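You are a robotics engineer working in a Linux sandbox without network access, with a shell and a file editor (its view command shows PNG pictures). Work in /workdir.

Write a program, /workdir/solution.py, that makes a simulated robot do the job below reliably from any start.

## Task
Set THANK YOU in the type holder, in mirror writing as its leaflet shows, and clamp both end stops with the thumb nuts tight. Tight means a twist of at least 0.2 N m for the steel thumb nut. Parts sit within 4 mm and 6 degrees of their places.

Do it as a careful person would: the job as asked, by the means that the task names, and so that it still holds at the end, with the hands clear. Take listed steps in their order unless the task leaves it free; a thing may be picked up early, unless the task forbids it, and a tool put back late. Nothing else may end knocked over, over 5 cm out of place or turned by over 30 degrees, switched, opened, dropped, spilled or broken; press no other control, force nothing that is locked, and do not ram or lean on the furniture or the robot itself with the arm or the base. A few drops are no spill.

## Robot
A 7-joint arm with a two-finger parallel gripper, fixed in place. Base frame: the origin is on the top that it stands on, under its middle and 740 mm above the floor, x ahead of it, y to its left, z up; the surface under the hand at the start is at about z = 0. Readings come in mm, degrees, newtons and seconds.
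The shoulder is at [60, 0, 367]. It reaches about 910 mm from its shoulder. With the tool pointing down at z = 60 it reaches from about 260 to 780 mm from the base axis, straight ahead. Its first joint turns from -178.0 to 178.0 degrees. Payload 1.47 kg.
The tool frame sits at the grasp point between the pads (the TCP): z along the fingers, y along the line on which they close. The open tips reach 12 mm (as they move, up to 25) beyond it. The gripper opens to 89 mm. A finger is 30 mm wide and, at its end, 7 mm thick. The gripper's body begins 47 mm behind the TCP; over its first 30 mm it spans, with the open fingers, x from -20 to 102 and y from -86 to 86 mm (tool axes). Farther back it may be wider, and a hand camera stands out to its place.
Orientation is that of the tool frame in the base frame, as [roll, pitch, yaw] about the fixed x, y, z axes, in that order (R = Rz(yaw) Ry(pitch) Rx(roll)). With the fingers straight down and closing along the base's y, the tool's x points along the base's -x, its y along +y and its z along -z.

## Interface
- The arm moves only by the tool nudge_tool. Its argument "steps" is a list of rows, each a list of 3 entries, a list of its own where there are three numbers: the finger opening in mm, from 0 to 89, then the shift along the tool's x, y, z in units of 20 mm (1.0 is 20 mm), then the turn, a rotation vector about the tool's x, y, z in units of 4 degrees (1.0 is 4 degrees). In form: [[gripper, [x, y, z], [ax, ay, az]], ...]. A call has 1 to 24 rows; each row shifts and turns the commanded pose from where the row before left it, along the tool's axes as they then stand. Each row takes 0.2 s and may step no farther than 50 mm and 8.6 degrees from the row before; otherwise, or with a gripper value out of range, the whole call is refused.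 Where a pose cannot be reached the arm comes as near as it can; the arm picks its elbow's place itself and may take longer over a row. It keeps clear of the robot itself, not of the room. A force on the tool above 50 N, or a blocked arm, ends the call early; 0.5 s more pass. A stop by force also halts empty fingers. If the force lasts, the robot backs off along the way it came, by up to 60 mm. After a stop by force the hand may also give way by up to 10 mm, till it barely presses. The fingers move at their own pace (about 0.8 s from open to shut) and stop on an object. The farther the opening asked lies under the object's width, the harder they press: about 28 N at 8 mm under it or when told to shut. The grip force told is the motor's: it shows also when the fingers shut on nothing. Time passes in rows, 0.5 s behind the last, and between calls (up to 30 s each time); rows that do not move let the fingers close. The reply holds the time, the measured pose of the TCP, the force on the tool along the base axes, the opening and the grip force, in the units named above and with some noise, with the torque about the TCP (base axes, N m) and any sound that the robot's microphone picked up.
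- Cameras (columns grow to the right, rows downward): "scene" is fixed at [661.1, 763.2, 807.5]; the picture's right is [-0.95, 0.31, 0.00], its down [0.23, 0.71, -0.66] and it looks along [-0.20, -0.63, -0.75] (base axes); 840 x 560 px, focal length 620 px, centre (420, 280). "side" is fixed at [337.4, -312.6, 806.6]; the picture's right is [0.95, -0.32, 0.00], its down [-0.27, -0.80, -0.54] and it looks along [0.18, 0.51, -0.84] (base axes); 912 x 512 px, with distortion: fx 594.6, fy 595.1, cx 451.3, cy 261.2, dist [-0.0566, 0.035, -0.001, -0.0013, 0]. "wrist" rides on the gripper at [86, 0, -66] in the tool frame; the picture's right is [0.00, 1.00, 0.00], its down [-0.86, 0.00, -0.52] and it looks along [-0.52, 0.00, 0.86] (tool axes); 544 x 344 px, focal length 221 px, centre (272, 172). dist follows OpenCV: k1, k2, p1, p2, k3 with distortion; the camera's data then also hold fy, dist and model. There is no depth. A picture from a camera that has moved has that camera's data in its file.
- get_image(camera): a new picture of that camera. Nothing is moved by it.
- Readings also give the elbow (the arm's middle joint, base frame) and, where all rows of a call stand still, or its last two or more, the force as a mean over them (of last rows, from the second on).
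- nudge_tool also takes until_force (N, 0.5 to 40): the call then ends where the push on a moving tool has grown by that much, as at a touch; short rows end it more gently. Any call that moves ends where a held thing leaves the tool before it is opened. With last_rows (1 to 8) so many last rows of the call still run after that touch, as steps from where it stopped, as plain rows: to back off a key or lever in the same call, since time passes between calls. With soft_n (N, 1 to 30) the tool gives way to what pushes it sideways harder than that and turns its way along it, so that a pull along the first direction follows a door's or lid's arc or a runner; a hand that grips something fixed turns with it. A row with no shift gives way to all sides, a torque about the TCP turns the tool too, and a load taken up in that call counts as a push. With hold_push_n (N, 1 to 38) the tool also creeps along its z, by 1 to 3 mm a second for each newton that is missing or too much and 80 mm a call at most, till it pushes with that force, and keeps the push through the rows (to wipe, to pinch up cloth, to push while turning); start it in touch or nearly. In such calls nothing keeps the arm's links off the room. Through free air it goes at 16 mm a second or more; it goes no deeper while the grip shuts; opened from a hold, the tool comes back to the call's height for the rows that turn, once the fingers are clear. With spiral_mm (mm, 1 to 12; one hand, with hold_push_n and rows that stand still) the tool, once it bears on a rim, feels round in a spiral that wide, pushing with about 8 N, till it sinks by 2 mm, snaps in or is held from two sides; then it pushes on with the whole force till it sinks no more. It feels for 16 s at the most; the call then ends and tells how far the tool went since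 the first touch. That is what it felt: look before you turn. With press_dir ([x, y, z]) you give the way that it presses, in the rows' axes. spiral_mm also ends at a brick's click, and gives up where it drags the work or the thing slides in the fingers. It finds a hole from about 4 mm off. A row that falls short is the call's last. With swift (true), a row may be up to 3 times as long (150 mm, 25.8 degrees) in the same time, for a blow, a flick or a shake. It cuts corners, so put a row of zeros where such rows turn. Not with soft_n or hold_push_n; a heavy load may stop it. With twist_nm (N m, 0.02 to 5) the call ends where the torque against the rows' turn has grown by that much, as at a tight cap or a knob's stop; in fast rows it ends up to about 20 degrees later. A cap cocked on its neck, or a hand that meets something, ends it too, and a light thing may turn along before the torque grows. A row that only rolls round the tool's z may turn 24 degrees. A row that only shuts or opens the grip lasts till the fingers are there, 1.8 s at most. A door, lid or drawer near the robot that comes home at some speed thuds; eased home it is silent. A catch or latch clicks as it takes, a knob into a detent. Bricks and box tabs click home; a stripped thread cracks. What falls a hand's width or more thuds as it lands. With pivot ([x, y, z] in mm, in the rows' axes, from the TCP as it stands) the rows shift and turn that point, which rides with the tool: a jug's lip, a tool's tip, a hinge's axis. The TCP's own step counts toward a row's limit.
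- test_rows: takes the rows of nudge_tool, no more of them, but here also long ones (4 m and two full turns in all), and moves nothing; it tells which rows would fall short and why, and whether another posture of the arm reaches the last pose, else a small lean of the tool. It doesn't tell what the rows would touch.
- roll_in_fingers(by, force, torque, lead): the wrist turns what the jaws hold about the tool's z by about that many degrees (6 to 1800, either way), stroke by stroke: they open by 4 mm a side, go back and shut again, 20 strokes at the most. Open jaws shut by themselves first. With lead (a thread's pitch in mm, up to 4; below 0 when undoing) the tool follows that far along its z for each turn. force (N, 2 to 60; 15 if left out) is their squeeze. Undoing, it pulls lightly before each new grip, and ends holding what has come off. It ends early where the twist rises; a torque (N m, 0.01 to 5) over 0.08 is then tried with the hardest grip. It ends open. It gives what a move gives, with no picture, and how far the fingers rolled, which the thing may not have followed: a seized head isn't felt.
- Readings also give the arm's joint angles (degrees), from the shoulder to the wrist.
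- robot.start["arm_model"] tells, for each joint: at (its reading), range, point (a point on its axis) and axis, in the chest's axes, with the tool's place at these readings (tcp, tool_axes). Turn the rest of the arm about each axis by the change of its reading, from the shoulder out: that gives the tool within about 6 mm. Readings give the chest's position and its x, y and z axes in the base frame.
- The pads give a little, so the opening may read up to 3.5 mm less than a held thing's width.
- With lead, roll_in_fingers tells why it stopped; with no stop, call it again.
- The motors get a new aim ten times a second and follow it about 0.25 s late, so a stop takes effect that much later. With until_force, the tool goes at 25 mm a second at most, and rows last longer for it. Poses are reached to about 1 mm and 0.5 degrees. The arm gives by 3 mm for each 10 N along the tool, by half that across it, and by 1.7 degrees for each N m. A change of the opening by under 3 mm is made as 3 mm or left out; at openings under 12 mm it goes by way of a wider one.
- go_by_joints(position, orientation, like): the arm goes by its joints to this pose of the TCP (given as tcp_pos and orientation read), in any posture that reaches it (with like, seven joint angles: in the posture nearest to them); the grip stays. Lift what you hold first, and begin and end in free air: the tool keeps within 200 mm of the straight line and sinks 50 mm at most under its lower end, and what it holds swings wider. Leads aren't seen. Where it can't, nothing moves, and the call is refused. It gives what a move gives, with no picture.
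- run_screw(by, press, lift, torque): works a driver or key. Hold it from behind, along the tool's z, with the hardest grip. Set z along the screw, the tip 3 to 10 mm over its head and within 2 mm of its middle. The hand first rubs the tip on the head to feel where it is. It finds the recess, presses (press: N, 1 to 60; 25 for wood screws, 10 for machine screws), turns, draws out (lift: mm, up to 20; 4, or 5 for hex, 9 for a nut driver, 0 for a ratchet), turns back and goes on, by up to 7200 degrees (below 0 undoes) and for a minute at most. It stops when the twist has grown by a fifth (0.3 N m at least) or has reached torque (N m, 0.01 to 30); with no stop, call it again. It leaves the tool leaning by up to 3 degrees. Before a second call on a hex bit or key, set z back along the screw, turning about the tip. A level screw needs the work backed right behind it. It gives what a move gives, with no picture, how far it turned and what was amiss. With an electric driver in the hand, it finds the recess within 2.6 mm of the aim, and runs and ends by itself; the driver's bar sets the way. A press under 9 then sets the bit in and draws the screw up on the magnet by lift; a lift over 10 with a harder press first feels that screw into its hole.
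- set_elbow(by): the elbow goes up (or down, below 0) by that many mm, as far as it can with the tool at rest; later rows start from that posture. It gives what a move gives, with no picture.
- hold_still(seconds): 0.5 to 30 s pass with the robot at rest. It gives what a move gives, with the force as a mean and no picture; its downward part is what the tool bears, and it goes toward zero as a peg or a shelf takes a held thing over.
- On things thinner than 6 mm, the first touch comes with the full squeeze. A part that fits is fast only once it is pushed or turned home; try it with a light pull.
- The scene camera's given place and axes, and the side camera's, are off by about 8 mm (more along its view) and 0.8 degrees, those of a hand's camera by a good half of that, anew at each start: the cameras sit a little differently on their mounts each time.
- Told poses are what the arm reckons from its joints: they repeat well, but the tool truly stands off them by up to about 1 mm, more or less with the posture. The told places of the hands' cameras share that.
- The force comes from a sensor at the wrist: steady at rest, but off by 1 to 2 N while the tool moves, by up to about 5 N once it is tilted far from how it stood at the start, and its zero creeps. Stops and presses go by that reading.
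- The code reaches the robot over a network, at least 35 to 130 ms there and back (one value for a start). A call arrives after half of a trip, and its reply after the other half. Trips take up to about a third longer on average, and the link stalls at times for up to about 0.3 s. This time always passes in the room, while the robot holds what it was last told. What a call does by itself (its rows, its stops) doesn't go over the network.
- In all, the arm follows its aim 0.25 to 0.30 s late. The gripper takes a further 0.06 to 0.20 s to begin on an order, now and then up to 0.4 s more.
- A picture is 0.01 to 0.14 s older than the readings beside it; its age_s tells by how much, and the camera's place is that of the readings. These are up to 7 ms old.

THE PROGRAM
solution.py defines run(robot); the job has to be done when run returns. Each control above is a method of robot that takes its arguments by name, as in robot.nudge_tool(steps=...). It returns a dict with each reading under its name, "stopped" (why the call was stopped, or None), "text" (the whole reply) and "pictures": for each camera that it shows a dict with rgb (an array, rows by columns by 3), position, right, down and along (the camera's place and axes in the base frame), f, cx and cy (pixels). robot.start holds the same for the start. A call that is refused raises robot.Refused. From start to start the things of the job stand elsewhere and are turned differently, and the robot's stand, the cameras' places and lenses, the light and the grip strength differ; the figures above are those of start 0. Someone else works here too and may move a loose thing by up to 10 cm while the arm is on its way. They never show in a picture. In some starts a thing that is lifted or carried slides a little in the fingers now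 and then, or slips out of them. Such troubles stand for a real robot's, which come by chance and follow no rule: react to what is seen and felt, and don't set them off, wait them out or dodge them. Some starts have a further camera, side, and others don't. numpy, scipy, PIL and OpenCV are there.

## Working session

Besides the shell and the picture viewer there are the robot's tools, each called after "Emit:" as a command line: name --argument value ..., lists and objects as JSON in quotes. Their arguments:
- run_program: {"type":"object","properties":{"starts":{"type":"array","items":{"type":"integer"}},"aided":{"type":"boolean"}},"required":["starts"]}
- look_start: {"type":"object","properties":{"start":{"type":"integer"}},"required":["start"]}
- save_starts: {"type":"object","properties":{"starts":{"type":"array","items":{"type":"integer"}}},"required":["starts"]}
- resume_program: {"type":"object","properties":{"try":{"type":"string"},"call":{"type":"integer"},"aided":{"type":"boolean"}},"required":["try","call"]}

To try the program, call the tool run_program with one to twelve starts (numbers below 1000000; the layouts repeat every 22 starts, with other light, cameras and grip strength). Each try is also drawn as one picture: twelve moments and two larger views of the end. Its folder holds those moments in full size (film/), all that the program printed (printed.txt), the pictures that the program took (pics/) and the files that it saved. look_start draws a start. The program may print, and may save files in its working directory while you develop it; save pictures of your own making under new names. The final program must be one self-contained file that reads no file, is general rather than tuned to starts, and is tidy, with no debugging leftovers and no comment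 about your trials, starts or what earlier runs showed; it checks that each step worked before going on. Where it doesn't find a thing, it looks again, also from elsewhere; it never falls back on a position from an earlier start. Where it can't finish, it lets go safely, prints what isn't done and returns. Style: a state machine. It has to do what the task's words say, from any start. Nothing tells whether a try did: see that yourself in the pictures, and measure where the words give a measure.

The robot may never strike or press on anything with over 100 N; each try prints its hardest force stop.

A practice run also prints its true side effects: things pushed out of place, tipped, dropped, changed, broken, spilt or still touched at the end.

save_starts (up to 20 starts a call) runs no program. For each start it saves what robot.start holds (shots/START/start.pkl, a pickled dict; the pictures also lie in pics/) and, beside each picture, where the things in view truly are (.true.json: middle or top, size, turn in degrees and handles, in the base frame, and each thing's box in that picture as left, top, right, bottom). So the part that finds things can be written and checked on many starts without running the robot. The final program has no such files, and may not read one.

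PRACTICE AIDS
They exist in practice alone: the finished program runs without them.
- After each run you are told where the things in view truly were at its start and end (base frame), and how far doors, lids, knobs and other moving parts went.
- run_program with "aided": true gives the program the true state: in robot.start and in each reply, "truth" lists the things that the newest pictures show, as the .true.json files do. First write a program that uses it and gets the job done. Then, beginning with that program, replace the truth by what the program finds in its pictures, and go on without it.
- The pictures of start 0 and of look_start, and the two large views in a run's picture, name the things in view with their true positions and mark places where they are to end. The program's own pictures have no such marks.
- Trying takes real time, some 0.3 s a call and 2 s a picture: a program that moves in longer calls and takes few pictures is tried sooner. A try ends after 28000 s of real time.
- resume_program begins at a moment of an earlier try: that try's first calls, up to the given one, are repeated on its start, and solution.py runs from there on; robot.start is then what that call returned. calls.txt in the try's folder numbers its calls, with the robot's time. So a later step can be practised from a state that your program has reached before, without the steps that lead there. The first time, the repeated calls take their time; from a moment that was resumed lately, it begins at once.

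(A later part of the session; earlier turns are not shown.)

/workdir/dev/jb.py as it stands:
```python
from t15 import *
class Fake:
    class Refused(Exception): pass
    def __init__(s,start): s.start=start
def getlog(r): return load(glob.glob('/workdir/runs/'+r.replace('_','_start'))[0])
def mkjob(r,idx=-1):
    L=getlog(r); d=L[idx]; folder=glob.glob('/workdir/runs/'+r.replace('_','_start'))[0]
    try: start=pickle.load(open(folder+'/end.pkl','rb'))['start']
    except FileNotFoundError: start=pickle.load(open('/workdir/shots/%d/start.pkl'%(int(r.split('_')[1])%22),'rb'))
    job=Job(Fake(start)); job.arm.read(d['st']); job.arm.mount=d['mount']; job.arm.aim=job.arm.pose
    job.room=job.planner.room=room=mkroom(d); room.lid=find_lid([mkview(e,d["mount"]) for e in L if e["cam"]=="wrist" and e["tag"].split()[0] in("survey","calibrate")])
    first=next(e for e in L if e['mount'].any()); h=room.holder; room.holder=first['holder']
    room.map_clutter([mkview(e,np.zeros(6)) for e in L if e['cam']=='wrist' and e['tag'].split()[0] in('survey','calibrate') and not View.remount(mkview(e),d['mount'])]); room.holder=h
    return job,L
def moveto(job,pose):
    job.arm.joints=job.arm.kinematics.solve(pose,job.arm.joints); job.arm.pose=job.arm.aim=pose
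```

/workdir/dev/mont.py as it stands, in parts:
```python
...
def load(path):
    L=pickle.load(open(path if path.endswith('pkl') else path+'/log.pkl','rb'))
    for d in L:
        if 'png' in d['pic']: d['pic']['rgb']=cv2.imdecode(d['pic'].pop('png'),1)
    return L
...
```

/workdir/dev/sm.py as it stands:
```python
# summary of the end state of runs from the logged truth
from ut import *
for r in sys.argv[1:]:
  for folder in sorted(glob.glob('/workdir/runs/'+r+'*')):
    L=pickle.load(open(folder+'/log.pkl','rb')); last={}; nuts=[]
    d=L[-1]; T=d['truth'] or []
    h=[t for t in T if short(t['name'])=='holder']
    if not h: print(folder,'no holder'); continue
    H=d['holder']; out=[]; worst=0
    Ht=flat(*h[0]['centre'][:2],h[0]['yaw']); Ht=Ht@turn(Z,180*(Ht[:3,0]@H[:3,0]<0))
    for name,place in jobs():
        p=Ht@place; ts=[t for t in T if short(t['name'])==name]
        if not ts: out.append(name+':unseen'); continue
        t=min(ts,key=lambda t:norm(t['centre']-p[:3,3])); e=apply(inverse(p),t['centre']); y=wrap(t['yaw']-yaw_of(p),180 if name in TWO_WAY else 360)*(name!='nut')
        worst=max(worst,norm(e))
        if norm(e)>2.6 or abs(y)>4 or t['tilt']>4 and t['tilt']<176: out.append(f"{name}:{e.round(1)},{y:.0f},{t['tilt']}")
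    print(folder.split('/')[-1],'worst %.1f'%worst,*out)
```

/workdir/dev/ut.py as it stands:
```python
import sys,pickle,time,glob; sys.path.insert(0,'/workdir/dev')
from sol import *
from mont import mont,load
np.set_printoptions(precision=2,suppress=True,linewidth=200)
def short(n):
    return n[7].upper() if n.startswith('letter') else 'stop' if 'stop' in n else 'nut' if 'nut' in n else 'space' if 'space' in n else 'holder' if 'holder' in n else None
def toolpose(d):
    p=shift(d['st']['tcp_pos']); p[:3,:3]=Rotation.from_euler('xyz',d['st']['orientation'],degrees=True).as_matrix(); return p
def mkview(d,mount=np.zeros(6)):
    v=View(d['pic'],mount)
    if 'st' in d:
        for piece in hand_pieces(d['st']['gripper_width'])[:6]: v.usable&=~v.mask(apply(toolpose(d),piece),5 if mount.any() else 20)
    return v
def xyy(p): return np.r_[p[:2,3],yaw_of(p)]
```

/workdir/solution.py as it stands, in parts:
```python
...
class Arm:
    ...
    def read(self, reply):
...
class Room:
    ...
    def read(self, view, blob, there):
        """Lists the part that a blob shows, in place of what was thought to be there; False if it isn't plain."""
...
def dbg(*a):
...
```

Emit:
run_program --starts '[203,209,261,232,258,242,238,291,268,286,229,254]' --aided true

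```text
start 203: the program ran to its end; ended at 933 s after 663 calls; force stops 0; side effects: none; picture: runs/075_start203/film.png
truly, at the start (base frame, mm): type holder middle [358.0, 41.0, 19.0], turned -143.0 degrees; letter t type middle [324.0, 213.0, 12.0], turned 165.0 degrees; letter h type middle [188.0, -146.0, 12.0], turned 171.0 degrees; letter a type middle [504.0, 263.0, 12.0], turned -18.0 degrees; letter n type middle [162.0, -290.0, 12.0], turned 33.0 degrees; letter k type middle [354.0, 248.0, 12.0], turned -47.0 degrees; brass space middle [209.0, 116.0, 10.0], turned 27.0 degrees; letter y type middle [191.0, 34.0, 12.0], turned -26.0 degrees; letter o type middle [259.0, -172.0, 12.0], turned 24.0 degrees; letter u type middle [438.0, -58.0, 12.0], turned 139.0 degrees; black end stop middle [462.0, 14.0, 8.0], turned 69.0 degrees; black end stop middle [339.0, -245.0, 8.0], turned -109.0 degrees; steel thumb nut middle [357.0, 348.0, 7.0], turned -169.0 degrees; steel thumb nut middle [188.0, -252.0, 7.0], turned 49.0 degrees; letter e type middle [555.0, 244.0, 12.0], turned -132.0 degrees
truly, at the end (base frame, mm): type holder middle [366.0, 27.0, 19.0], turned -137.0 degrees; letter t type middle [416.0, 73.0, 32.0], turned 42.0 degrees; letter h type middle [404.0, 62.0, 32.0], turned 42.0 degrees; letter a type middle [392.0, 50.0, 32.0], turned 42.0 degrees; letter n type middle [379.0, 39.0, 32.0], turned -138.0 degrees; letter k type middle [366.0, 28.0, 32.0], turned 43.0 degrees; brass space middle [355.0, 17.0, 30.0], turned 43.0 degrees; letter y type middle [343.0, 6.0, 32.0], turned 43.0 degrees; letter o type middle [330.0, -6.0, 32.0], turned 43.0 degrees; letter u type middle [317.0, -18.0, 32.0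], turned 43.0 degrees; black end stop middle [441.0, 97.0, 19.0], turned 43.0 degrees; black end stop middle [291.0, -42.0, 19.0], turned -137.0 degrees; steel thumb nut middle [282.0, -50.0, 33.0], turned 72.0 degrees; steel thumb nut middle [451.0, 105.0, 33.0], turned -100.0 degrees; letter v type middle [134.0, -78.0, 12.0], turned -135.0 degrees; type leaflet middle [620.0, -111.0, 133.0], turned -139.0 degrees
THANK YOU is set and both end stops are clamped.
On the way: the holder stands in the way of the hand (1x).
On the way: the H lies awkwardly (1x).
On the way: the N slipped out of the fingers (1x).
On the way: the N lies awkwardly (3x).
On the way: the N has slid in the fingers (1x).
On the way: the space lies awkwardly (1x).
On the way: the Y lies awkwardly (1x).
0 holder stands in way of ; 3 N slipped out of fingers; 3 N has slid in fingers; rows [3.00 0.00 1.00 163.00 -0.00 16.0; WOULD would fall short: row 22, 23 (ro; rows [27.00 -14.00 -0.00 175.00 40.00

start 209: the program ran to its end; ended at 764 s after 521 calls; force stops 0; side effects: none; picture: runs/075_start209/film.png
truly, at the start (base frame, mm): type holder middle [346.0, 78.0, 19.0], turned -135.0 degrees; letter t type middle [529.0, 194.0, 12.0], turned 170.0 degrees; letter h type middle [160.0, -47.0, 12.0], turned 134.0 degrees; letter a type middle [582.0, 153.0, 12.0], turned 30.0 degrees; letter n type middle [333.0, -201.0, 12.0], turned 86.0 degrees; letter k type middle [527.0, 334.0, 12.0], turned -24.0 degrees; brass space middle [208.0, 76.0, 10.0], turned -134.0 degrees; letter y type middle [496.0, 299.0, 12.0], turned 4.0 degrees; letter o type middle [419.0, 39.0, 12.0], turned 125.0 degrees; letter u type middle [499.0, 79.0, 12.0], turned -58.0 degrees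; black end stop middle [655.0, 268.0, 8.0], turned 142.0 degrees; black end stop middle [369.0, -142.0, 8.0], turned 30.0 degrees; steel thumb nut middle [411.0, 314.0, 7.0], turned 117.0 degrees; steel thumb nut middle [343.0, -53.0, 7.0], turned 162.0 degrees; type leaflet middle [628.0, -104.0, 133.0], turned -136.0 degrees; stamped proof lid middle [332.0, -431.0, 13.0], turned -141.0 degrees
truly, at the end (base frame, mm): type holder middle [358.0, 66.0, 19.0], turned -130.0 degrees; letter t type middle [402.0, 118.0, 32.0], turned 50.0 degrees; letter h type middle [392.0, 105.0, 32.0], turned 50.0 degrees; letter a type middle [381.0, 92.0, 32.0], turned 50.0 degrees; letter n type middle [370.0, 79.0, 32.0], turned -130.0 degrees; letter k type middle [359.0, 66.0, 32.0], turned 50.0 degrees; brass space middle [348.0, 54.0, 30.0], turned -130.0 degrees; letter y type middle [338.0, 42.0, 32.0], turned 50.0 degrees; letter o type middle [327.0, 29.0, 32.0], turned 50.0 degrees; letter u type middle [316.0, 15.0, 32.0], turned 50.0 degrees; black end stop middle [292.0, -14.0, 19.0], turned -130.0 degrees; black end stop middle [424.0, 145.0, 19.0], turned 50.0 degrees; steel thumb nut middle [284.0, -22.0, 33.0], turned 37.0 degrees; steel thumb nut middle [432.0, 153.0, 33.0], turned -98.0 degrees; letter v type middle [134.0, -78.0, 12.0], turned -135.0 degrees; letter e type middle [555.0, 244.0, 12.0], turned -132.0 degrees
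THANK YOU is set and both end stops are clamped.
On the way: the holder stands in the way of the hand (1x).
On the way: the H is no longer where it was seen (1x).
On the way: the H lies awkwardly (1x).
On the way: the space lies awkwardly (1x).
0 holder stands in way of ; 1 H is no longer where it was seen

start 261: the program ran to its end; ended at 4610 s after 1761 calls; force stops 0; side effects: ty nut0 on the floor; picture: runs/075_start261/film.png
truly, at the start (base frame, mm): type holder middle [417.0, 78.0, 19.0], turned -135.0 degrees; letter t type middle [540.0, 33.0, 12.0], turned -114.0 degrees; letter h type middle [159.0, -47.0, 12.0], turned 36.0 degrees; letter a type middle [767.0, 268.0, 12.0], turned 110.0 degrees; letter n type middle [242.0, -236.0, 12.0], turned 179.0 degrees; letter k type middle [690.0, 175.0, 12.0], turned 73.0 degrees; brass space middle [315.0, -58.0, 10.0], turned 134.0 degrees; letter y type middle [598.0, 219.0, 12.0], turned 38.0 degrees; letter o type middle [262.0, -16.0, 12.0], turned 170.0 degrees; letter u type middle [486.0, 301.0, 12.0], turned 63.0 degrees; black end stop middle [466.0, 2.0, 8.0], turned -175.0 degrees; black end stop middle [349.0, -127.0, 8.0], turned -171.0 degrees; steel thumb nut middle [337.0, 158.0, 7.0], turned 133.0 degrees; steel thumb nut middle [288.0, -173.0, 7.0], turned -133.0 degrees
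truly, at the end (base frame, mm): type holder middle [417.0, 78.0, 19.0], turned -135.0 degrees; letter t type middle [466.0, 126.0, 32.0], turned 45.0 degrees; letter h type middle [454.0, 115.0, 32.0], turned 45.0 degrees; letter a type middle [442.0, 102.0, 32.0], turned 45.0 degrees; letter n type middle [430.0, 90.0, 32.0], turned -135.0 degrees; letter k type middle [418.0, 79.0, 32.0], turned 45.0 degrees; brass space middle [407.0, 67.0, 30.0], turned -135.0 degrees; letter y type middle [396.0, 56.0, 32.0], turned 45.0 degrees; letter o type middle [383.0, 43.0, 32.0], turned -135.0 degrees; letter u type middle [370.0, 31.0, 32.0], turned 45.0 degrees; black end stop middle [490.0, 151.0, 19.0], turned 45.0 degrees; black end stop middle [345.0, 5.0, 20.0], turned -135.0 degrees; steel thumb nut middle [-360.0, -1292.0, -727.0], turned -29.0 degrees; steel thumb nut middle [498.0, 159.0, 33.0], turned -2.0 degrees; letter v type middle [205.0, -78.0, 12.0], turned -135.0 degrees; letter r type middle [212.0, -170.0, 12.0], turned -135.0 degrees
Not done: nut; the nut was not found.
On the way: the H slipped out of the fingers (4x).
On the way: the H lies awkwardly (3x).
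On the way: the A lies awkwardly (1x).
On the way: the O lies awkwardly (1x).
On the way: the nut slipped out of the fingers (2x).
On the way: the nut was not found (21x).
On the way: the nut is no longer where it was seen (2x).
On the way: the nut has slid in the fingers (1x).
nut was not found; 12 nut was not found; 12 nut was not found; 12 nut was not found; 12 nut was not found; 12 nut was not found; 12 nut was not found; 12 nut was not found; 12 nut was not found; 12 nut is no longer where it was s; 12 nut was not found; 12 nut was not found; GIVE UP nut was not found

start 232: the program ran to its end; ended at 820 s after 560 calls; force stops 0; side effects: none; picture: runs/075_start232/film.png
truly, at the start (base frame, mm): type holder middle [240.0, 300.0, 19.0], turned -90.0 degrees; letter t type middle [99.0, 537.0, 12.0], turned 74.0 degrees; letter h type middle [384.0, 248.0, 12.0], turned -131.0 degrees; letter a type middle [338.0, 528.0, 12.0], turned -50.0 degrees; letter n type middle [346.0, -69.0, 12.0], turned -74.0 degrees; letter k type middle [111.0, 662.0, 12.0], turned 119.0 degrees; brass space middle [525.0, 89.0, 10.0], turned -46.0 degrees; letter y type middle [101.0, 585.0, 12.0], turned 66.0 degrees; letter o type middle [331.0, 6.0, 12.0], turned -57.0 degrees; letter u type middle [72.0, 453.0, 12.0], turned -56.0 degrees; black end stop middle [394.0, 335.0, 8.0], turned -138.0 degrees; black end stop middle [325.0, 302.0, 8.0], turned 45.0 degrees; steel thumb nut middle [423.0, 397.0, 7.0], turned -78.0 degrees; steel thumb nut middle [135.0, 252.0, 7.0], turned 137.0 degrees; type leaflet middle [564.0, 374.0, 133.0], turned -87.0 degrees; letter v type middle [200.0, 40.0, 12.0], turned -90.0 degrees
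truly, at the end (base frame, mm): type holder middle [240.0, 300.0, 19.0], turned -90.0 degrees; letter t type middle [240.0, 368.0, 32.0], turned 90.0 degrees; letter h type middle [240.0, 352.0, 32.0], turned 90.0 degrees; letter a type middle [240.0, 335.0, 32.0], turned 90.0 degrees; letter n type middle [240.0, 317.0, 32.0], turned 90.0 degrees; letter k type middle [240.0, 300.0, 32.0], turned 90.0 degrees; brass space middle [240.0, 284.0, 30.0], turned -90.0 degrees; letter y type middle [240.0, 268.0, 32.0], turned 90.0 degrees; letter o type middle [240.0, 250.0, 32.0], turned 90.0 degrees; letter u type middle [239.0, 233.0, 32.0], turned 90.0 degrees; black end stop middle [239.0, 198.0, 19.0], turned -90.0 degrees; black end stop middle [240.0, 403.0, 19.0], turned 90.0 degrees; steel thumb nut middle [239.0, 185.0, 33.0], turned -148.0 degrees; steel thumb nut middle [240.0, 415.0, 33.0], turned 156.0 degrees; letter v type middle [200.0, 40.0, 12.0], turned -90.0 degrees; letter e type middle [270.0, 565.0, 12.0], turned -87.0 degrees
THANK YOU is set and both end stops are clamped.
On the way: the H has slid in the fingers (1x).
On the way: the H slipped out of the fingers (1x).
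On the way: the H lies awkwardly (1x).
On the way: the K has slid in the fingers (1x).
On the way: the nut lies awkwardly (1x).
1 H has slid in fingers; 1 H slipped out of fingers; 4 K has slid in fingers

start 258: the program ran to its end; ended at 774 s after 511 calls; force stops 0; side effects: none; picture: runs/075_start258/film.png
truly, at the start (base frame, mm): type holder middle [142.0, 453.0, 19.0], turned -77.0 degrees; letter t type middle [121.0, 632.0, 12.0], turned -17.0 degrees; letter h type middle [247.0, 358.0, 12.0], turned -75.0 degrees; letter a type middle [418.0, 472.0, 12.0], turned -178.0 degrees; letter n type middle [179.0, 201.0, 12.0], turned 135.0 degrees; letter k type middle [272.0, 712.0, 12.0], turned 74.0 degrees; brass space middle [471.0, 91.0, 10.0], turned 44.0 degrees; letter y type middle [382.0, 699.0, 12.0], turned -31.0 degrees; letter o type middle [329.0, 250.0, 12.0], turned -117.0 degrees; letter u type middle [377.0, 475.0, 12.0], turned 118.0 degrees; black end stop middle [330.0, 399.0, 8.0], turned 158.0 degrees; black end stop middle [399.0, 247.0, 8.0], turned 11.0 degrees; steel thumb nut middle [365.0, 598.0, 7.0], turned 175.0 degrees; steel thumb nut middle [315.0, 148.0, 7.0], turned -30.0 degrees; letter r type middle [270.0, 30.0, 12.0], turned -90.0 degrees; letter v type middle [200.0, 90.0, 12.0], turned -90.0 degrees
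truly, at the end (base frame, mm): type holder middle [142.0, 453.0, 19.0], turned -77.0 degrees; letter t type middle [127.0, 519.0, 32.0], turned 103.0 degrees; letter h type middle [130.0, 503.0, 32.0], turned 103.0 degrees; letter a type middle [134.0, 486.0, 32.0], turned 103.0 degrees; letter n type middle [138.0, 469.0, 32.0], turned -77.0 degrees; letter k type middle [142.0, 453.0, 32.0], turned 103.0 degrees; brass space middle [145.0, 437.0, 30.0], turned 103.0 degrees; letter y type middle [149.0, 422.0, 32.0], turned 103.0 degrees; letter o type middle [153.0, 405.0, 32.0], turned -77.0 degrees; letter u type middle [157.0, 388.0, 32.0], turned 103.0 degrees; black end stop middle [119.0, 553.0, 19.0], turned 103.0 degrees; black end stop middle [164.0, 352.0, 19.0], turned -78.0 degrees; steel thumb nut middle [167.0, 341.0, 33.0], turned 117.0 degrees; steel thumb nut middle [116.0, 565.0, 33.0], turned 3.0 degrees; letter e type middle [270.0, 615.0, 12.0], turned -87.0 degrees; letter v type middle [200.0, 90.0, 12.0], turned -90.0 degrees
THANK YOU is set and both end stops are clamped.
On the way: the N lies awkwardly (1x).
On the way: the K lies awkwardly (1x).
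On the way: the Y lies awkwardly (1x).

start 242: the program ran to its end; ended at 712 s after 506 calls; force stops 0; side effects: none; picture: runs/075_start242/film.png
truly, at the start (base frame, mm): type holder middle [488.0, 149.0, 19.0], turned -135.0 degrees; letter t type middle [531.0, 395.0, 12.0], turned -9.0 degrees; letter h type middle [483.0, 33.0, 12.0], turned -2.0 degrees; letter a type middle [734.0, 136.0, 12.0], turned -179.0 degrees; letter n type middle [380.0, -83.0, 12.0], turned -70.0 degrees; letter k type middle [759.0, 396.0, 12.0], turned 148.0 degrees; brass space middle [468.0, -121.0, 10.0], turned -105.0 degrees; letter y type middle [394.0, 149.0, 12.0], turned -142.0 degrees; letter o type middle [246.0, 58.0, 12.0], turned 156.0 degrees; letter u type middle [473.0, 246.0, 12.0], turned 45.0 degrees; black end stop middle [560.0, 92.0, 8.0], turned -41.0 degrees; black end stop middle [539.0, 12.0, 8.0], turned 38.0 degrees; steel thumb nut middle [635.0, 235.0, 7.0], turned 177.0 degrees; steel thumb nut middle [441.0, -9.0, 7.0], turned 17.0 degrees; letter v type middle [276.0, -7.0, 12.0], turned -135.0 degrees; letter r type middle [283.0, -99.0, 12.0], turned -135.0 degrees
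truly, at the end (base frame, mm): type holder middle [488.0, 149.0, 19.0], turned -135.0 degrees; letter t type middle [535.0, 196.0, 32.0], turned 45.0 degrees; letter h type middle [524.0, 185.0, 32.0], turned 45.0 degrees; letter a type middle [511.0, 173.0, 32.0], turned 45.0 degrees; letter n type middle [499.0, 161.0, 32.0], turned 45.0 degrees; letter k type middle [488.0, 148.0, 32.0], turned 45.0 degrees; brass space middle [476.0, 137.0, 30.0], turned -135.0 degrees; letter y type middle [465.0, 126.0, 32.0], turned 45.0 degrees; letter o type middle [452.0, 113.0, 32.0], turned -135.0 degrees; letter u type middle [439.0, 101.0, 32.0], turned 45.0 degrees; black end stop middle [560.0, 221.0, 19.0], turned 45.0 degrees; black end stop middle [414.0, 76.0, 19.0], turned -135.0 degrees; steel thumb nut middle [407.0, 68.0, 33.0], turned 92.0 degrees; steel thumb nut middle [569.0, 230.0, 33.0], turned 170.0 degrees; letter v type middle [276.0, -7.0, 12.0], turned -135.0 degrees; letter e type middle [696.0, 315.0, 12.0], turned -132.0 degrees
THANK YOU is set and both end stops are clamped.
On the way: the K lies awkwardly (1x).
On the way: the O lies awkwardly (1x).
On the way: the holder is not where it was (1x).
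rows [18.00 16.00 -1.00 140.00 2.00 24; WOULD would fall short: row 22 (row 22; rows [20.00 -7.00 -4.00 170.00 57.00 1; WOULD would fall short: row 19, 20, 21; 11 holder is not where it was

start 238: the program ran to its end; ended at 1020 s after 681 calls; force stops 0; side effects: none; picture: runs/075_start238/film.png
truly, at the start (base frame, mm): type holder middle [143.0, 324.0, 19.0], turned -49.0 degrees; letter t type middle [53.0, 525.0, 12.0], turned 81.0 degrees; letter h type middle [276.0, 29.0, 12.0], turned -120.0 degrees; letter a type middle [-15.0, 617.0, 12.0], turned -51.0 degrees; letter n type middle [299.0, 204.0, 12.0], turned 79.0 degrees; letter k type middle [239.0, 638.0, 12.0], turned -145.0 degrees; brass space middle [336.0, 81.0, 10.0], turned 106.0 degrees; letter y type middle [256.0, 500.0, 12.0], turned 69.0 degrees; letter o type middle [259.0, -32.0, 12.0], turned 90.0 degrees; letter u type middle [326.0, 607.0, 12.0], turned -141.0 degrees; black end stop middle [306.0, 353.0, 8.0], turned -154.0 degrees; black end stop middle [155.0, 109.0, 8.0], turned -135.0 degrees; steel thumb nut middle [382.0, 276.0, 7.0], turned 140.0 degrees; steel thumb nut middle [261.0, 83.0, 7.0], turned -89.0 degrees; letter e type middle [220.0, 565.0, 12.0], turned -87.0 degrees; type leaflet middle [525.0, 329.0, 133.0], turned -90.0 degrees
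truly, at the end (base frame, mm): type holder middle [153.0, 322.0, 19.0], turned -48.0 degrees; letter t type middle [108.0, 373.0, 32.0], turned 131.0 degrees; letter h type middle [119.0, 360.0, 32.0], turned 131.0 degrees; letter a type middle [130.0, 347.0, 32.0], turned 131.0 degrees; letter n type middle [142.0, 335.0, 32.0], turned 131.0 degrees; letter k type middle [153.0, 322.0, 32.0], turned 131.0 degrees; brass space middle [164.0, 310.0, 30.0], turned 131.0 degrees; letter y type middle [174.0, 298.0, 32.0], turned 131.0 degrees; letter o type middle [187.0, 284.0, 32.0], turned 132.0 degrees; letter u type middle [198.0, 271.0, 32.0], turned 132.0 degrees; black end stop middle [85.0, 398.0, 19.0], turned 131.0 degrees; black end stop middle [221.0, 246.0, 19.0], turned -48.0 degrees; steel thumb nut middle [77.0, 408.0, 33.0], turned -44.0 degrees; steel thumb nut middle [229.0, 236.0, 33.0], turned -90.0 degrees; letter v type middle [150.0, 40.0, 12.0], turned -90.0 degrees; letter e type middle [220.0, 565.0, 12.0], turned -87.0 degrees
THANK YOU is set and both end stops are clamped.
On the way: the holder stands in the way of the hand (1x).
On the way: the A slipped out of the fingers (1x).
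On the way: the A lies awkwardly (2x).
On the way: the fingers shut on nothing in place of the N (1x).
On the way: the space slipped out of the fingers (1x).
On the way: the space lies awkwardly (1x).
On the way: the O lies awkwardly (1x).
On the way: the stop lies awkwardly (1x).
On the way: the stop slipped out of the fingers (2x).
0 holder stands in way of ; 2 A slipped out of fingers; 3 fingers shut on nothing in place; 5 space slipped out of fingers; 10 stop slipped out of fingers; 10 stop slipped out of fingers

start 291: the program ran to its end; ended at 791 s after 562 calls; force stops 0; side effects: none; picture: runs/075_start291/film.png
truly, at the start (base frame, mm): type holder middle [358.0, 41.0, 19.0], turned -143.0 degrees; letter t type middle [324.0, 213.0, 12.0], turned 165.0 degrees; letter h type middle [188.0, -146.0, 12.0], turned 171.0 degrees; letter a type middle [504.0, 263.0, 12.0], turned -18.0 degrees; letter n type middle [162.0, -290.0, 12.0], turned 33.0 degrees; letter k type middle [354.0, 248.0, 12.0], turned -47.0 degrees; brass space middle [209.0, 116.0, 10.0], turned 27.0 degrees; letter y type middle [191.0, 34.0, 12.0], turned -26.0 degrees; letter o type middle [259.0, -171.0, 12.0], turned 24.0 degrees; letter u type middle [438.0, -58.0, 12.0], turned 139.0 degrees; black end stop middle [462.0, 14.0, 8.0], turned 69.0 degrees; black end stop middle [339.0, -245.0, 8.0], turned -109.0 degrees; steel thumb nut middle [357.0, 348.0, 7.0], turned -169.0 degrees; steel thumb nut middle [188.0, -252.0, 7.0], turned 49.0 degrees; type leaflet middle [620.0, -111.0, 133.0], turned -139.0 degrees; stamped proof lid middle [332.0, -431.0, 13.0], turned -141.0 degrees
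truly, at the end (base frame, mm): type holder middle [367.0, 28.0, 19.0], turned -138.0 degrees; letter t type middle [417.0, 73.0, 32.0], turned 42.0 degrees; letter h type middle [405.0, 63.0, 32.0], turned 42.0 degrees; letter a type middle [393.0, 51.0, 32.0], turned 42.0 degrees; letter n type middle [380.0, 39.0, 32.0], turned 42.0 degrees; letter k type middle [367.0, 28.0, 32.0], turned 42.0 degrees; brass space middle [356.0, 17.0, 30.0], turned -138.0 degrees; letter y type middle [344.0, 7.0, 32.0], turned 42.0 degrees; letter o type middle [331.0, -5.0, 32.0], turned 42.0 degrees; letter u type middle [317.0, -17.0, 32.0], turned 42.0 degrees; black end stop middle [443.0, 97.0, 19.0], turned 42.0 degrees; black end stop middle [290.0, -42.0, 19.0], turned -138.0 degrees; steel thumb nut middle [282.0, -50.0, 33.0], turned 74.0 degrees; steel thumb nut middle [452.0, 105.0, 33.0], turned -100.0 degrees; letter v type middle [134.0, -78.0, 12.0], turned -135.0 degrees; type leaflet middle [620.0, -111.0, 133.0], turned -139.0 degrees
THANK YOU is set and both end stops are clamped.
On the way: the holder stands in the way of the hand (1x).
On the way: the H lies awkwardly (1x).
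On the way: the space lies awkwardly (1x).
On the way: the Y lies awkwardly (1x).
0 holder stands in way of ; rows [2.00 1.00 2.00 163.00 2.00 16.00; WOULD would fall short: row 23, 24 (ro; rows [27.00 -14.00 0.00 175.00 40.00 2

start 268: the program ran to its end; ended at 658 s after 471 calls; force stops 0; side effects: none; picture: runs/075_start268/film.png
truly, at the start (base frame, mm): type holder middle [240.0, -141.0, 19.0], turned -114.0 degrees; letter t type middle [553.0, -315.0, 12.0], turned 108.0 degrees; letter h type middle [-69.0, -313.0, 12.0], turned 145.0 degrees; letter a type middle [580.0, -454.0, 12.0], turned 75.0 degrees; letter n type middle [-103.0, -439.0, 12.0], turned 71.0 degrees; letter k type middle [471.0, -305.0, 12.0], turned 121.0 degrees; brass space middle [20.0, -309.0, 10.0], turned -138.0 degrees; letter y type middle [557.0, -106.0, 12.0], turned -99.0 degrees; letter o type middle [64.0, -343.0, 12.0], turned -29.0 degrees; letter u type middle [478.0, -257.0, 12.0], turned -90.0 degrees; black end stop middle [295.0, -366.0, 8.0], turned 102.0 degrees; black end stop middle [-166.0, -315.0, 8.0], turned -90.0 degrees; steel thumb nut middle [58.0, -223.0, 7.0], turned -44.0 degrees; steel thumb nut middle [-17.0, -252.0, 7.0], turned 19.0 degrees; type leaflet middle [262.0, -528.0, 133.0], turned -179.0 degrees; letter e type middle [515.0, -270.0, 12.0], turned -177.0 degrees
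truly, at the end (base frame, mm): type holder middle [239.0, -141.0, 19.0], turned -114.0 degrees; letter t type middle [267.0, -78.0, 32.0], turned 66.0 degrees; letter h type middle [260.0, -93.0, 32.0], turned 66.0 degrees; letter a type middle [253.0, -109.0, 32.0], turned 66.0 degrees; letter n type middle [246.0, -125.0, 32.0], turned -114.0 degrees; letter k type middle [239.0, -140.0, 32.0], turned 66.0 degrees; brass space middle [233.0, -155.0, 30.0], turned 66.0 degrees; letter y type middle [226.0, -169.0, 32.0], turned 66.0 degrees; letter o type middle [219.0, -186.0, 32.0], turned 66.0 degrees; letter u type middle [212.0, -202.0, 32.0], turned 66.0 degrees; black end stop middle [281.0, -47.0, 19.0], turned 66.0 degrees; black end stop middle [198.0, -235.0, 19.0], turned -114.0 degrees; steel thumb nut middle [286.0, -36.0, 33.0], turned 159.0 degrees; steel thumb nut middle [193.0, -246.0, 33.0], turned -106.0 degrees; letter v type middle [-10.0, -200.0, 12.0], turned 180.0 degrees; letter e type middle [515.0, -270.0, 12.0], turned -177.0 degrees
THANK YOU is set and both end stops are clamped.

start 286: the program ran to its end; ended at 713 s after 488 calls; force stops 0; side effects: none; picture: runs/075_start286/film.png
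truly, at the start (base frame, mm): type holder middle [488.0, 149.0, 19.0], turned -135.0 degrees; letter t type middle [531.0, 395.0, 12.0], turned -9.0 degrees; letter h type middle [483.0, 33.0, 12.0], turned -2.0 degrees; letter a type middle [734.0, 136.0, 12.0], turned -179.0 degrees; letter n type middle [380.0, -83.0, 12.0], turned -70.0 degrees; letter k type middle [759.0, 396.0, 12.0], turned 148.0 degrees; brass space middle [468.0, -121.0, 10.0], turned -105.0 degrees; letter y type middle [394.0, 149.0, 12.0], turned -142.0 degrees; letter o type middle [246.0, 58.0, 12.0], turned 156.0 degrees; letter u type middle [473.0, 246.0, 12.0], turned 45.0 degrees; black end stop middle [560.0, 92.0, 8.0], turned -41.0 degrees; black end stop middle [539.0, 12.0, 8.0], turned 38.0 degrees; steel thumb nut middle [635.0, 235.0, 7.0], turned 177.0 degrees; steel thumb nut middle [441.0, -9.0, 7.0], turned 17.0 degrees; type leaflet middle [705.0, -102.0, 133.0], turned -133.0 degrees; letter v type middle [276.0, -7.0, 12.0], turned -135.0 degrees
truly, at the end (base frame, mm): type holder middle [488.0, 148.0, 19.0], turned -135.0 degrees; letter t type middle [536.0, 196.0, 32.0], turned 45.0 degrees; letter h type middle [524.0, 185.0, 32.0], turned 45.0 degrees; letter a type middle [512.0, 173.0, 32.0], turned 45.0 degrees; letter n type middle [500.0, 160.0, 32.0], turned 45.0 degrees; letter k type middle [488.0, 148.0, 32.0], turned 45.0 degrees; brass space middle [477.0, 137.0, 30.0], turned -135.0 degrees; letter y type middle [466.0, 126.0, 32.0], turned 45.0 degrees; letter o type middle [453.0, 113.0, 32.0], turned -135.0 degrees; letter u type middle [440.0, 100.0, 32.0], turned 45.0 degrees; black end stop middle [560.0, 221.0, 19.0], turned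 46.0 degrees; black end stop middle [415.0, 75.0, 19.0], turned -135.0 degrees; steel thumb nut middle [407.0, 67.0, 33.0], turned 86.0 degrees; steel thumb nut middle [569.0, 230.0, 33.0], turned 171.0 degrees; letter v type middle [276.0, -7.0, 12.0], turned -135.0 degrees; letter e type middle [696.0, 315.0, 12.0], turned -132.0 degrees
THANK YOU is set and both end stops are clamped.
On the way: the K lies awkwardly (1x).
On the way: the O lies awkwardly (1x).
rows [26.00 97.00 8.00 6.00 7.00 56.00

start 229: the program ran to its end; ended at 666 s after 472 calls; force stops 0; side effects: none; picture: runs/075_start229/film.png
truly, at the start (base frame, mm): type holder middle [245.0, 318.0, 19.0], turned 85.0 degrees; letter t type middle [144.0, 434.0, 12.0], turned 113.0 degrees; letter h type middle [347.0, -20.0, 12.0], turned -156.0 degrees; letter a type middle [210.0, 490.0, 12.0], turned -136.0 degrees; letter n type middle [313.0, 19.0, 12.0], turned 73.0 degrees; letter k type middle [137.0, 277.0, 12.0], turned 159.0 degrees; brass space middle [354.0, 246.0, 10.0], turned -108.0 degrees; letter y type middle [81.0, 342.0, 12.0], turned 127.0 degrees; letter o type middle [379.0, 305.0, 12.0], turned -20.0 degrees; letter u type middle [395.0, 552.0, 12.0], turned 127.0 degrees; black end stop middle [355.0, 424.0, 8.0], turned -142.0 degrees; black end stop middle [323.0, 157.0, 8.0], turned 90.0 degrees; steel thumb nut middle [127.0, 380.0, 7.0], turned -114.0 degrees; steel thumb nut middle [394.0, 149.0, 7.0], turned 58.0 degrees; letter e type middle [270.0, 565.0, 12.0], turned -87.0 degrees
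truly, at the end (base frame, mm): type holder middle [245.0, 318.0, 19.0], turned 85.0 degrees; letter t type middle [251.0, 387.0, 32.0], turned 85.0 degrees; letter h type middle [249.0, 370.0, 32.0], turned 85.0 degrees; letter a type middle [248.0, 353.0, 32.0], turned 85.0 degrees; letter n type middle [247.0, 336.0, 32.0], turned 85.0 degrees; letter k type middle [245.0, 319.0, 32.0], turned 85.0 degrees; brass space middle [244.0, 303.0, 30.0], turned -94.0 degrees; letter y type middle [242.0, 287.0, 32.0], turned 86.0 degrees; letter o type middle [241.0, 270.0, 32.0], turned 86.0 degrees; letter u type middle [240.0, 252.0, 32.0], turned 86.0 degrees; black end stop middle [254.0, 421.0, 19.0], turned 85.0 degrees; black end stop middle [237.0, 216.0, 19.0], turned -95.0 degrees; steel thumb nut middle [235.0, 204.0, 33.0], turned 144.0 degrees; steel thumb nut middle [254.0, 432.0, 33.0], turned -137.0 degrees; letter e type middle [270.0, 565.0, 12.0], turned -87.0 degrees; letter v type middle [200.0, 40.0, 12.0], turned -90.0 degrees
THANK YOU is set and both end stops are clamped.
On the way: the K lies awkwardly (1x).

start 254: the program ran to its end; ended at 762 s after 539 calls; force stops 0; side effects: none; picture: runs/075_start254/film.png
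truly, at the start (base frame, mm): type holder middle [240.0, 300.0, 19.0], turned -90.0 degrees; letter t type middle [99.0, 537.0, 12.0], turned 74.0 degrees; letter h type middle [384.0, 248.0, 12.0], turned -131.0 degrees; letter a type middle [338.0, 528.0, 12.0], turned -50.0 degrees; letter n type middle [346.0, -69.0, 12.0], turned -74.0 degrees; letter k type middle [111.0, 662.0, 12.0], turned 119.0 degrees; brass space middle [525.0, 89.0, 10.0], turned -46.0 degrees; letter y type middle [101.0, 585.0, 12.0], turned 66.0 degrees; letter o type middle [331.0, 6.0, 12.0], turned -57.0 degrees; letter u type middle [72.0, 453.0, 12.0], turned -56.0 degrees; black end stop middle [394.0, 335.0, 8.0], turned -138.0 degrees; black end stop middle [325.0, 302.0, 8.0], turned 45.0 degrees; steel thumb nut middle [423.0, 397.0, 7.0], turned -78.0 degrees; steel thumb nut middle [135.0, 252.0, 7.0], turned 137.0 degrees; letter e type middle [270.0, 565.0, 12.0], turned -87.0 degrees
truly, at the end (base frame, mm): type holder middle [240.0, 300.0, 19.0], turned -90.0 degrees; letter t type middle [240.0, 368.0, 32.0], turned 90.0 degrees; letter h type middle [240.0, 352.0, 32.0], turned 90.0 degrees; letter a type middle [240.0, 334.0, 32.0], turned 90.0 degrees; letter n type middle [240.0, 317.0, 32.0], turned 90.0 degrees; letter k type middle [240.0, 300.0, 32.0], turned 90.0 degrees; brass space middle [240.0, 284.0, 30.0], turned 90.0 degrees; letter y type middle [240.0, 269.0, 32.0], turned 90.0 degrees; letter o type middle [240.0, 251.0, 32.0], turned -90.0 degrees; letter u type middle [239.0, 233.0, 32.0], turned 90.0 degrees; black end stop middle [240.0, 198.0, 19.0], turned -90.0 degrees; black end stop middle [240.0, 403.0, 19.0], turned 90.0 degrees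; steel thumb nut middle [239.0, 185.0, 33.0], turned -147.0 degrees; steel thumb nut middle [240.0, 415.0, 33.0], turned 158.0 degrees; letter v type middle [200.0, 40.0, 12.0], turned -90.0 degrees; letter e type middle [270.0, 565.0, 12.0], turned -87.0 degrees
THANK YOU is set and both end stops are clamped.
On the way: the O is no longer where it was seen (1x).
On the way: the nut lies awkwardly (1x).
7 O is no longer where it was seen
```

```bash
cd /workdir; awk '/^approach nut/{f=1} f' runs/075_start261/dbg.txt | grep -v "things\|stray\|^choose\|^inspect\|  pic\|examine" | cut -c1-150 | head -40; cat > dev/t87.py <<'E'
from jb import *
import re,os
for f in sorted(glob.glob('/workdir/runs/0[2-9]*/dbg.txt')):
    d=os.path.dirname(f); src=open(d+'/solution.py').read()
    if 'DROP' in src or 'x_drop' in src or '_ji=' in src and 'traces' in src.split('_ji=')[1]: continue
    T=open(f).read().split('\n'); L=None
    for i,l in enumerate(T):
        m=re.match(r'lost (\w+) <(\S+) (\S+) (\S+)\|',l)
        if not m or m.group(1)!='nut': continue
        if L is None: L=load(d)
        st=next(t for t in T[i-1::-1] if re.match(r'[a-z_]+ \w+ <',t)); at=np.array(m.groups()[1:],float)
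        k=int(next(t for t in T[i:] if t.startswith('  pic')).split()[1])
        nxt=[t for t in T[i:i+60] if t.startswith('! examined') or 'not found' in t][:1]
        print(d[-13:],st.split('<')[0],st.split('<')[1].split('|')[0],'|',T[i-1].split()[1:2],at,'->',nxt[0][11:70] if nxt else '')
E
python3 dev/t87.py 2>&1 | cut -c1-190
```

```text
approach nut <338.7 -0.6 93.2|-134.8>
  measured 0.35 <-0.5 -0.3 0.0|0.0> True 42.00 0
take nut <338.2 159.5 78.3|-89.8>
  gripped 0.80 0.43 [-0.00 0.07 0.00]
carry nut <336.9 157.9 73.3|-90.0>
  stopped go_by_joints the held thing left the tool; the commanded pose is now the me [409.1, 166.4, 79.2] [0.7, 0.5, 0.6]
lost nut <409.1 166.4 79.2|-33.0>
! 11 the nut slipped out of the fingers
search nut <406.6 166.3 108.1|-33.0>
review nut <391.6 155.2 90.3|77.0>
  review 2 [True, True, True, True, True, True, True, True, True, True, True]
approach nut <395.5 88.4 154.0|-25.2>
  measured 0.44 <-0.3 0.1 0.0|0.0> True 42.00 0
take nut <395.8 165.0 78.3|-10.9>
  gripped 0.80 0.45 [-0.65 -0.24 0.00]
carry nut <396.6 166.2 73.1|-10.6>
  stopped go_by_joints the held thing left the tool; the commanded pose is now the me [500.4, 160.1, 86.7] [-0.3, 0.2, -0.2]
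lost nut <500.4 160.1 86.7|45.1>
  SOUND ['heard: thud, thud, thud']
! 11 the nut slipped out of the fingers
search nut <500.3 159.8 116.3|45.1>
! 11 the nut was not found
review nut <508.4 148.2 104.0|-80.1>
  review 2 [True, True, True, True, True, True, True, True, True, True, True]
approach nut <396.1 88.2 154.4|-25.1>
  measured 0.95 <1.9 1.4 0.0|0.0> True 42.00 0
! 11 the nut is no longer where it was seen
search nut <289.8 -172.4 79.0|-90.1>
approach nut <305.7 -92.7 85.9|-90.4>
  measured 0.44 <0.0 0.3 0.0|0.0> True 42.00 0
take nut <307.2 -106.4 78.4|-50.3>
  gripped 0.80 0.52 [-0.41 0.01 -0.00]
carry nut <306.2 -105.9 73.2|-50.3>
  slide -2 0.66
! 11 the nut has slid in the fingers
set_down nut <499.3 159.5 87.0|45.1>
  stopped nudge_tool stopped in row 19: the force on the tool changed by as much as [524.8, 249.2, 30.1] [0.1, 0.6, -0.1]
  put <524.5 248.9 8.3|-104.9> [0.00 -0.00 1.00]
approach nut <512.6 248.7 87.1|0.1>
  measured 0.46 <0.2 0.4 0.0|-0.0> True 42.00 0
s/033_start45 set_down nut  381.6 698.5 76.2 | ['go_by_joints'] [353.  618.1  69.7] -> nut <360.0 659.4 6.5|-44.4> [-0.00 -0.00 1.00] 0.22 3
Traceback (most recent call last):
  File "/workdir/dev/t87.py", line 10, in <module>
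    if L is None: L=load(d)
                    ~~~~^^^
  File "/workdir/dev/mont.py", line 3, in load
    L=pickle.load(open(path if path.endswith('pkl') else path+'/log.pkl','rb'))
                  ~~~~^^^^^^^^^^^^^^^^^^^^^^^^^^^^^^^^^^^^^^^^^^^^^^^^^^^^^^^^
FileNotFoundError: [Errno 2] No such file or directory: '/workdir/runs/037_start62/log.pkl'
```

```bash
cd /workdir; sed -i '/if L is None: L=load/d' dev/t87.py; python3 dev/t87.py 2>&1 | cut -c1-190; echo; cat > dev/t88.py <<'E'
import re,os,glob,collections
C=collections.Counter(); n=0; ns=0
for f in sorted(glob.glob('/workdir/runs/0[3-9]*/dbg.txt')):
    d=os.path.dirname(f); src=open(d+'/solution.py').read()
    if 'DROP' in src or '_ji=' in src and 'traces' in src.split('_ji=')[1]: continue
    t=open(f).read()
    if 'approach nut' not in t or not t.startswith('survey'): continue
    n+=1; l=re.findall(r'^lost (\w+)',t,re.M); ns+=bool(l); C.update(l)
print(n,ns,C)
E
python3 dev/t88.py; cat dev/x_drop.py | head -40
```

```text
s/033_start45 set_down nut  381.6 698.5 76.2 | ['go_by_joints'] [353.  618.1  69.7] -> nut <360.0 659.4 6.5|-44.4> [-0.00 -0.00 1.00] 0.22 3
s/037_start62 take nut  262.8 83.0 79.2 | ['nudge_tool'] [261.1  83.4  73. ] -> nut <240.5 82.8 6.5|-142.3> [0.00 0.00 1.00] 0.75 3
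s/040_start69 carry nut  324.3 549.9 72.9 | ['go_by_joints'] [295.  413.1  86.8] -> nut <329.7 442.3 34.9|-3.2> [0.19 -0.00 -0.98] 0.46 3
s/040_start76 take nut  405.8 435.1 78.9 | ['nudge_tool'] [403.6 436.1  72.9] -> nut <400.4 433.7 6.5|0.0> [0.00 0.00 1.00] 0.30 3
s/046_start82 carry nut  365.4 598.4 72.6 | ['go_by_joints'] [232.1 460.6  88.5] -> nut <284.1 505.1 6.5|0.0> [0.00 0.00 -1.00] 0.35 3
s/047_start83 set_down nut  161.2 517.4 74.1 | ["['heard:"] [197.5 520.3 120.3] -> nut <261.1 553.8 6.5|0.0> [0.00 0.00 -1.00] 0.42 3
/054_start121 carry nut  342.2 -53.3 72.7 | ['go_by_joints'] [427.2 133.  115.8] -> nut <463.4 108.2 6.5|134.8> [-0.00 -0.00 -1.00] 0.42 3
/055_start123 carry nut  199.7 599.4 73.1 | ['go_by_joints'] [134.8 515.2  84.7] -> nut <157.5 547.2 6.5|-123.1> [-0.00 0.00 1.00] 0.24 3
/064_start160 carry nut  101.2 634.9 72.8 | ['HID'] [ 35.  252.3  63.7] -> nut <163.6 357.5 13.0|178.8> [1.00 0.00 -0.00] 0.99 3
/068_start189 carry nut  410.3 134.0 73.1 | ['go_by_joints'] [394.3 192.7  75.8] -> nut <401.2 174.8 6.5|0.0> [0.00 0.00 1.00] 0.24 3
/068_start189 take nut  200.5 600.4 79.0 | ['nudge_tool'] [199.9 600.5  73.2] -> nut <231.3 561.4 6.5|0.0> [0.00 0.00 -1.00] 0.57 3
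/068_start189 take nut  238.0 530.8 75.1 | ['nudge_tool'] [212.2 543.6  79.1] -> nut <217.6 337.3 13.0|0.0> [-1.00 0.00 0.00] 0.99 3
/068_start190 carry nut  336.8 -65.3 73.2 | ['go_by_joints'] [354.8  42.5 116.3] -> nut <384.7 36.0 6.5|0.0> [0.00 0.00 -1.00] 0.28 3
/068_start196 take nut  113.6 290.0 78.5 | ['nudge_tool'] [114.6 290.1  73. ] -> nut <105.9 234.0 6.5|0.0> [0.00 0.00 -1.00] 0.60 3
/068_start197 carry nut  227.5 498.2 73.0 | ['go_by_joints'] [237.9 442.8  79.4] -> nut <238.1 453.1 6.5|138.1> [0.00 0.00 1.00] 0.24 3
/075_start261 carry nut  336.9 157.9 73.3 | ['go_by_joints'] [409.1 166.4  79.2] -> nut <396.1 165.8 6.5|-160.8> [0.00 -0.00 1.00] 0.44 3
/075_start261 carry nut  396.6 166.2 73.1 | ['go_by_joints'] [500.4 160.1  86.7] -> nut <385.0 42.5 13.0|0.0> [-1.00 -0.00 -0.00] 1.00 3

96 53 Counter({'H': 25, 'stop': 18, 'nut': 17, 'Y': 17, 'A': 11, 'O': 10, 'U': 9, 'space': 8, 'T': 6, 'K': 4, 'N': 3})
DROP=dict(p=0.45,most=1)
_get=Tap.__getattr__
def _getattr(s,n):
    f=_get(s,n)
    if n!='go_by_joints': return f
    def g(**k):
        job=s.job; arm=job.arm
        if 'rng' not in s.__dict__: s.rng=np.random.default_rng(int(abs(s.start['tcp_pos'][0])*10)+DROP.get('seed',0)); s.drops=collections.Counter()
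        rng=s.rng; key=len(job.room.built)
        if arm.load is None or not STATE[0].startswith('carry') or s.drops[key]>=DROP['most'] or rng.random()>DROP['p']: return f(**k)
        s.drops[key]+=1; share=min(1,rng.uniform(0.1,1.5)); goal=np.array(k['like'])
        if share<1:
            j=arm.joints+share*(goal-arm.joints); p=arm.kinematics.forward(j)[0]
            k=dict(position=p[:3,3].tolist(),orientation=Rotation.from_matrix(p[:3,:3]).as_euler('xyz',degrees=True).tolist(),like=j.tolist())
        r=f(**k); nud=_get(s,'nudge_tool'); w=r['gripper_width']
        tilt=(rng.normal(size=3)*(0.6,0.6,0.8)).clip(-1.2,1.2); v=np.r_[rng.normal(size=2)*0.2,-0.05]
        nud(steps=[[0,[0,0,-0.1],tilt.tolist()]]*3+[[w+14,v.tolist(),[0,0,0]]]*3+[[w+14,[0,0,0],(-tilt).tolist()]]*3)
        dbg('! DROP',job.thing.name,share,np.array(r['tcp_pos']))
        return nud(steps=[[0,[0,0,0],[0,0,0]]])
    return g
Tap.__getattr__=_getattr
```

```bash
cd /workdir; grep -B9 -A14 "holder is not where" runs/075_start242/dbg.txt | grep -v "  pic" | cut -c1-150; grep "calibrated" runs/075_start242/dbg.txt; python3 dev/sm.py 075; python3 dev/sm.py 068; grep -B3 -A3 "rows \[26.00 97" runs/075_start286/dbg.txt | cut -c1-250; for f in runs/0[4-7]*/dbg.txt; do c=$(grep -c "was not found" $f); [ $c -gt 0 ] && echo -n "$(basename $(dirname $f)):$c:$(grep -c 'GIVE UP' $f) "; done
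```

```text
  slide 0 0.78
  holder <2.9 -1.1 0.0|0.2>
  holder about <488.3 145.6 0.0|45.6> 0.79
  holder anew <486.3 149.9 0.0|45.4> <486.5 149.6 0.0|45.4>
! 11 the holder is not where it was
carry nut <463.8 160.0 153.7|-24.4>
  slide 0 0.78
  holder <1.8 -1.1 0.0|0.1>
insert_nut nut <566.2 229.9 85.9|45.3>
  stopped nudge_tool stopped in row 9: the force on the tool changed by as much as  [567.9, 231.3, 60.9] [-0.6, -0.5, -0.3]
  down [-0.17 -0.26 5.80] [-0.60 -0.50 -0.30]
run_down nut <567.9 231.3 60.9|45.3>
  stopped nudge_tool stopped in row 9: the torque grew by the amount asked; the com [567.8, 231.4, 56.7] [-1.2, -0.9, 0.5]
  strokes 10
tighten nut <567.8 231.4 56.7|-101.8>
  proof 0.40 0 40.40 0.41
  proof 0.40 0 40.70 0.44
  proof 0.33 0 41.10 0.33
  calibrated [-0.75 0.13 -1.85 -0.15 0.04 -0.08] <485.9 149.4 0.0|45.5> 0.75 4
075_start203 worst 1.9
075_start209 worst 1.9
075_start229 worst 2.0
075_start232 worst 1.3
075_start238 worst 1.2
075_start242 worst 1.6
075_start254 worst 1.5
075_start258 worst 1.5
075_start261 worst 229.3 nut:[-229.3   -0.    -0.5],0,0
075_start268 worst 1.7
075_start286 worst 1.4
075_start291 worst 1.5
068_start179 worst 1.8
068_start182 worst 1.9
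068_start187 worst 1.5
068_start189 worst 229.6 nut:[-229.6    0.9   -0.5],-0,0
068_start190 worst 1.5
068_start191 worst 1.6
068_start192 worst 1.7
068_start193 worst 1.1
068_start194 worst 2.0
! 4 the K lies awkwardly
set_down K <754.1 387.9 75.9|-121.6>
  REFUSED go_by_joints it found no way there; nothing moved
! rows [26.00 97.00 8.00 6.00 7.00 56.00 142.00] [23.00 42.00 11.00 112.00 44.00 6.00 108.00] 87
  stopped nudge_tool stopped in row 20: the force on the tool changed by as much as [570.8, 317.2, 30.9] [-0.2, -1.1, -0.2]
  put <575.9 325.4 10.2|148.4> [0.00 -0.00 1.00]
examine K <558.9 299.3 76.1|-121.6>
040_start66:2:0 040_start69:1:0 048_start101:20:1 048_start104:21:1 056_start141:19:1 059_start148:1:0 064_start160:18:1 065_start160:9:1 068_start189:14:1 068_start195:22:1 068_start196:1:0 075_start261:22:1 Traceback (most recent call last):
  File "/workdir/dev/sm.py", line 10, in <module>
    Ht=flat(*h[0]['centre'][:2],h[0]['yaw']); Ht=Ht@turn(Z,180*(Ht[:3,0]@H[:3,0]<0))
                                                                         ~^^^^^^
TypeError: 'NoneType' object is not subscriptable
```

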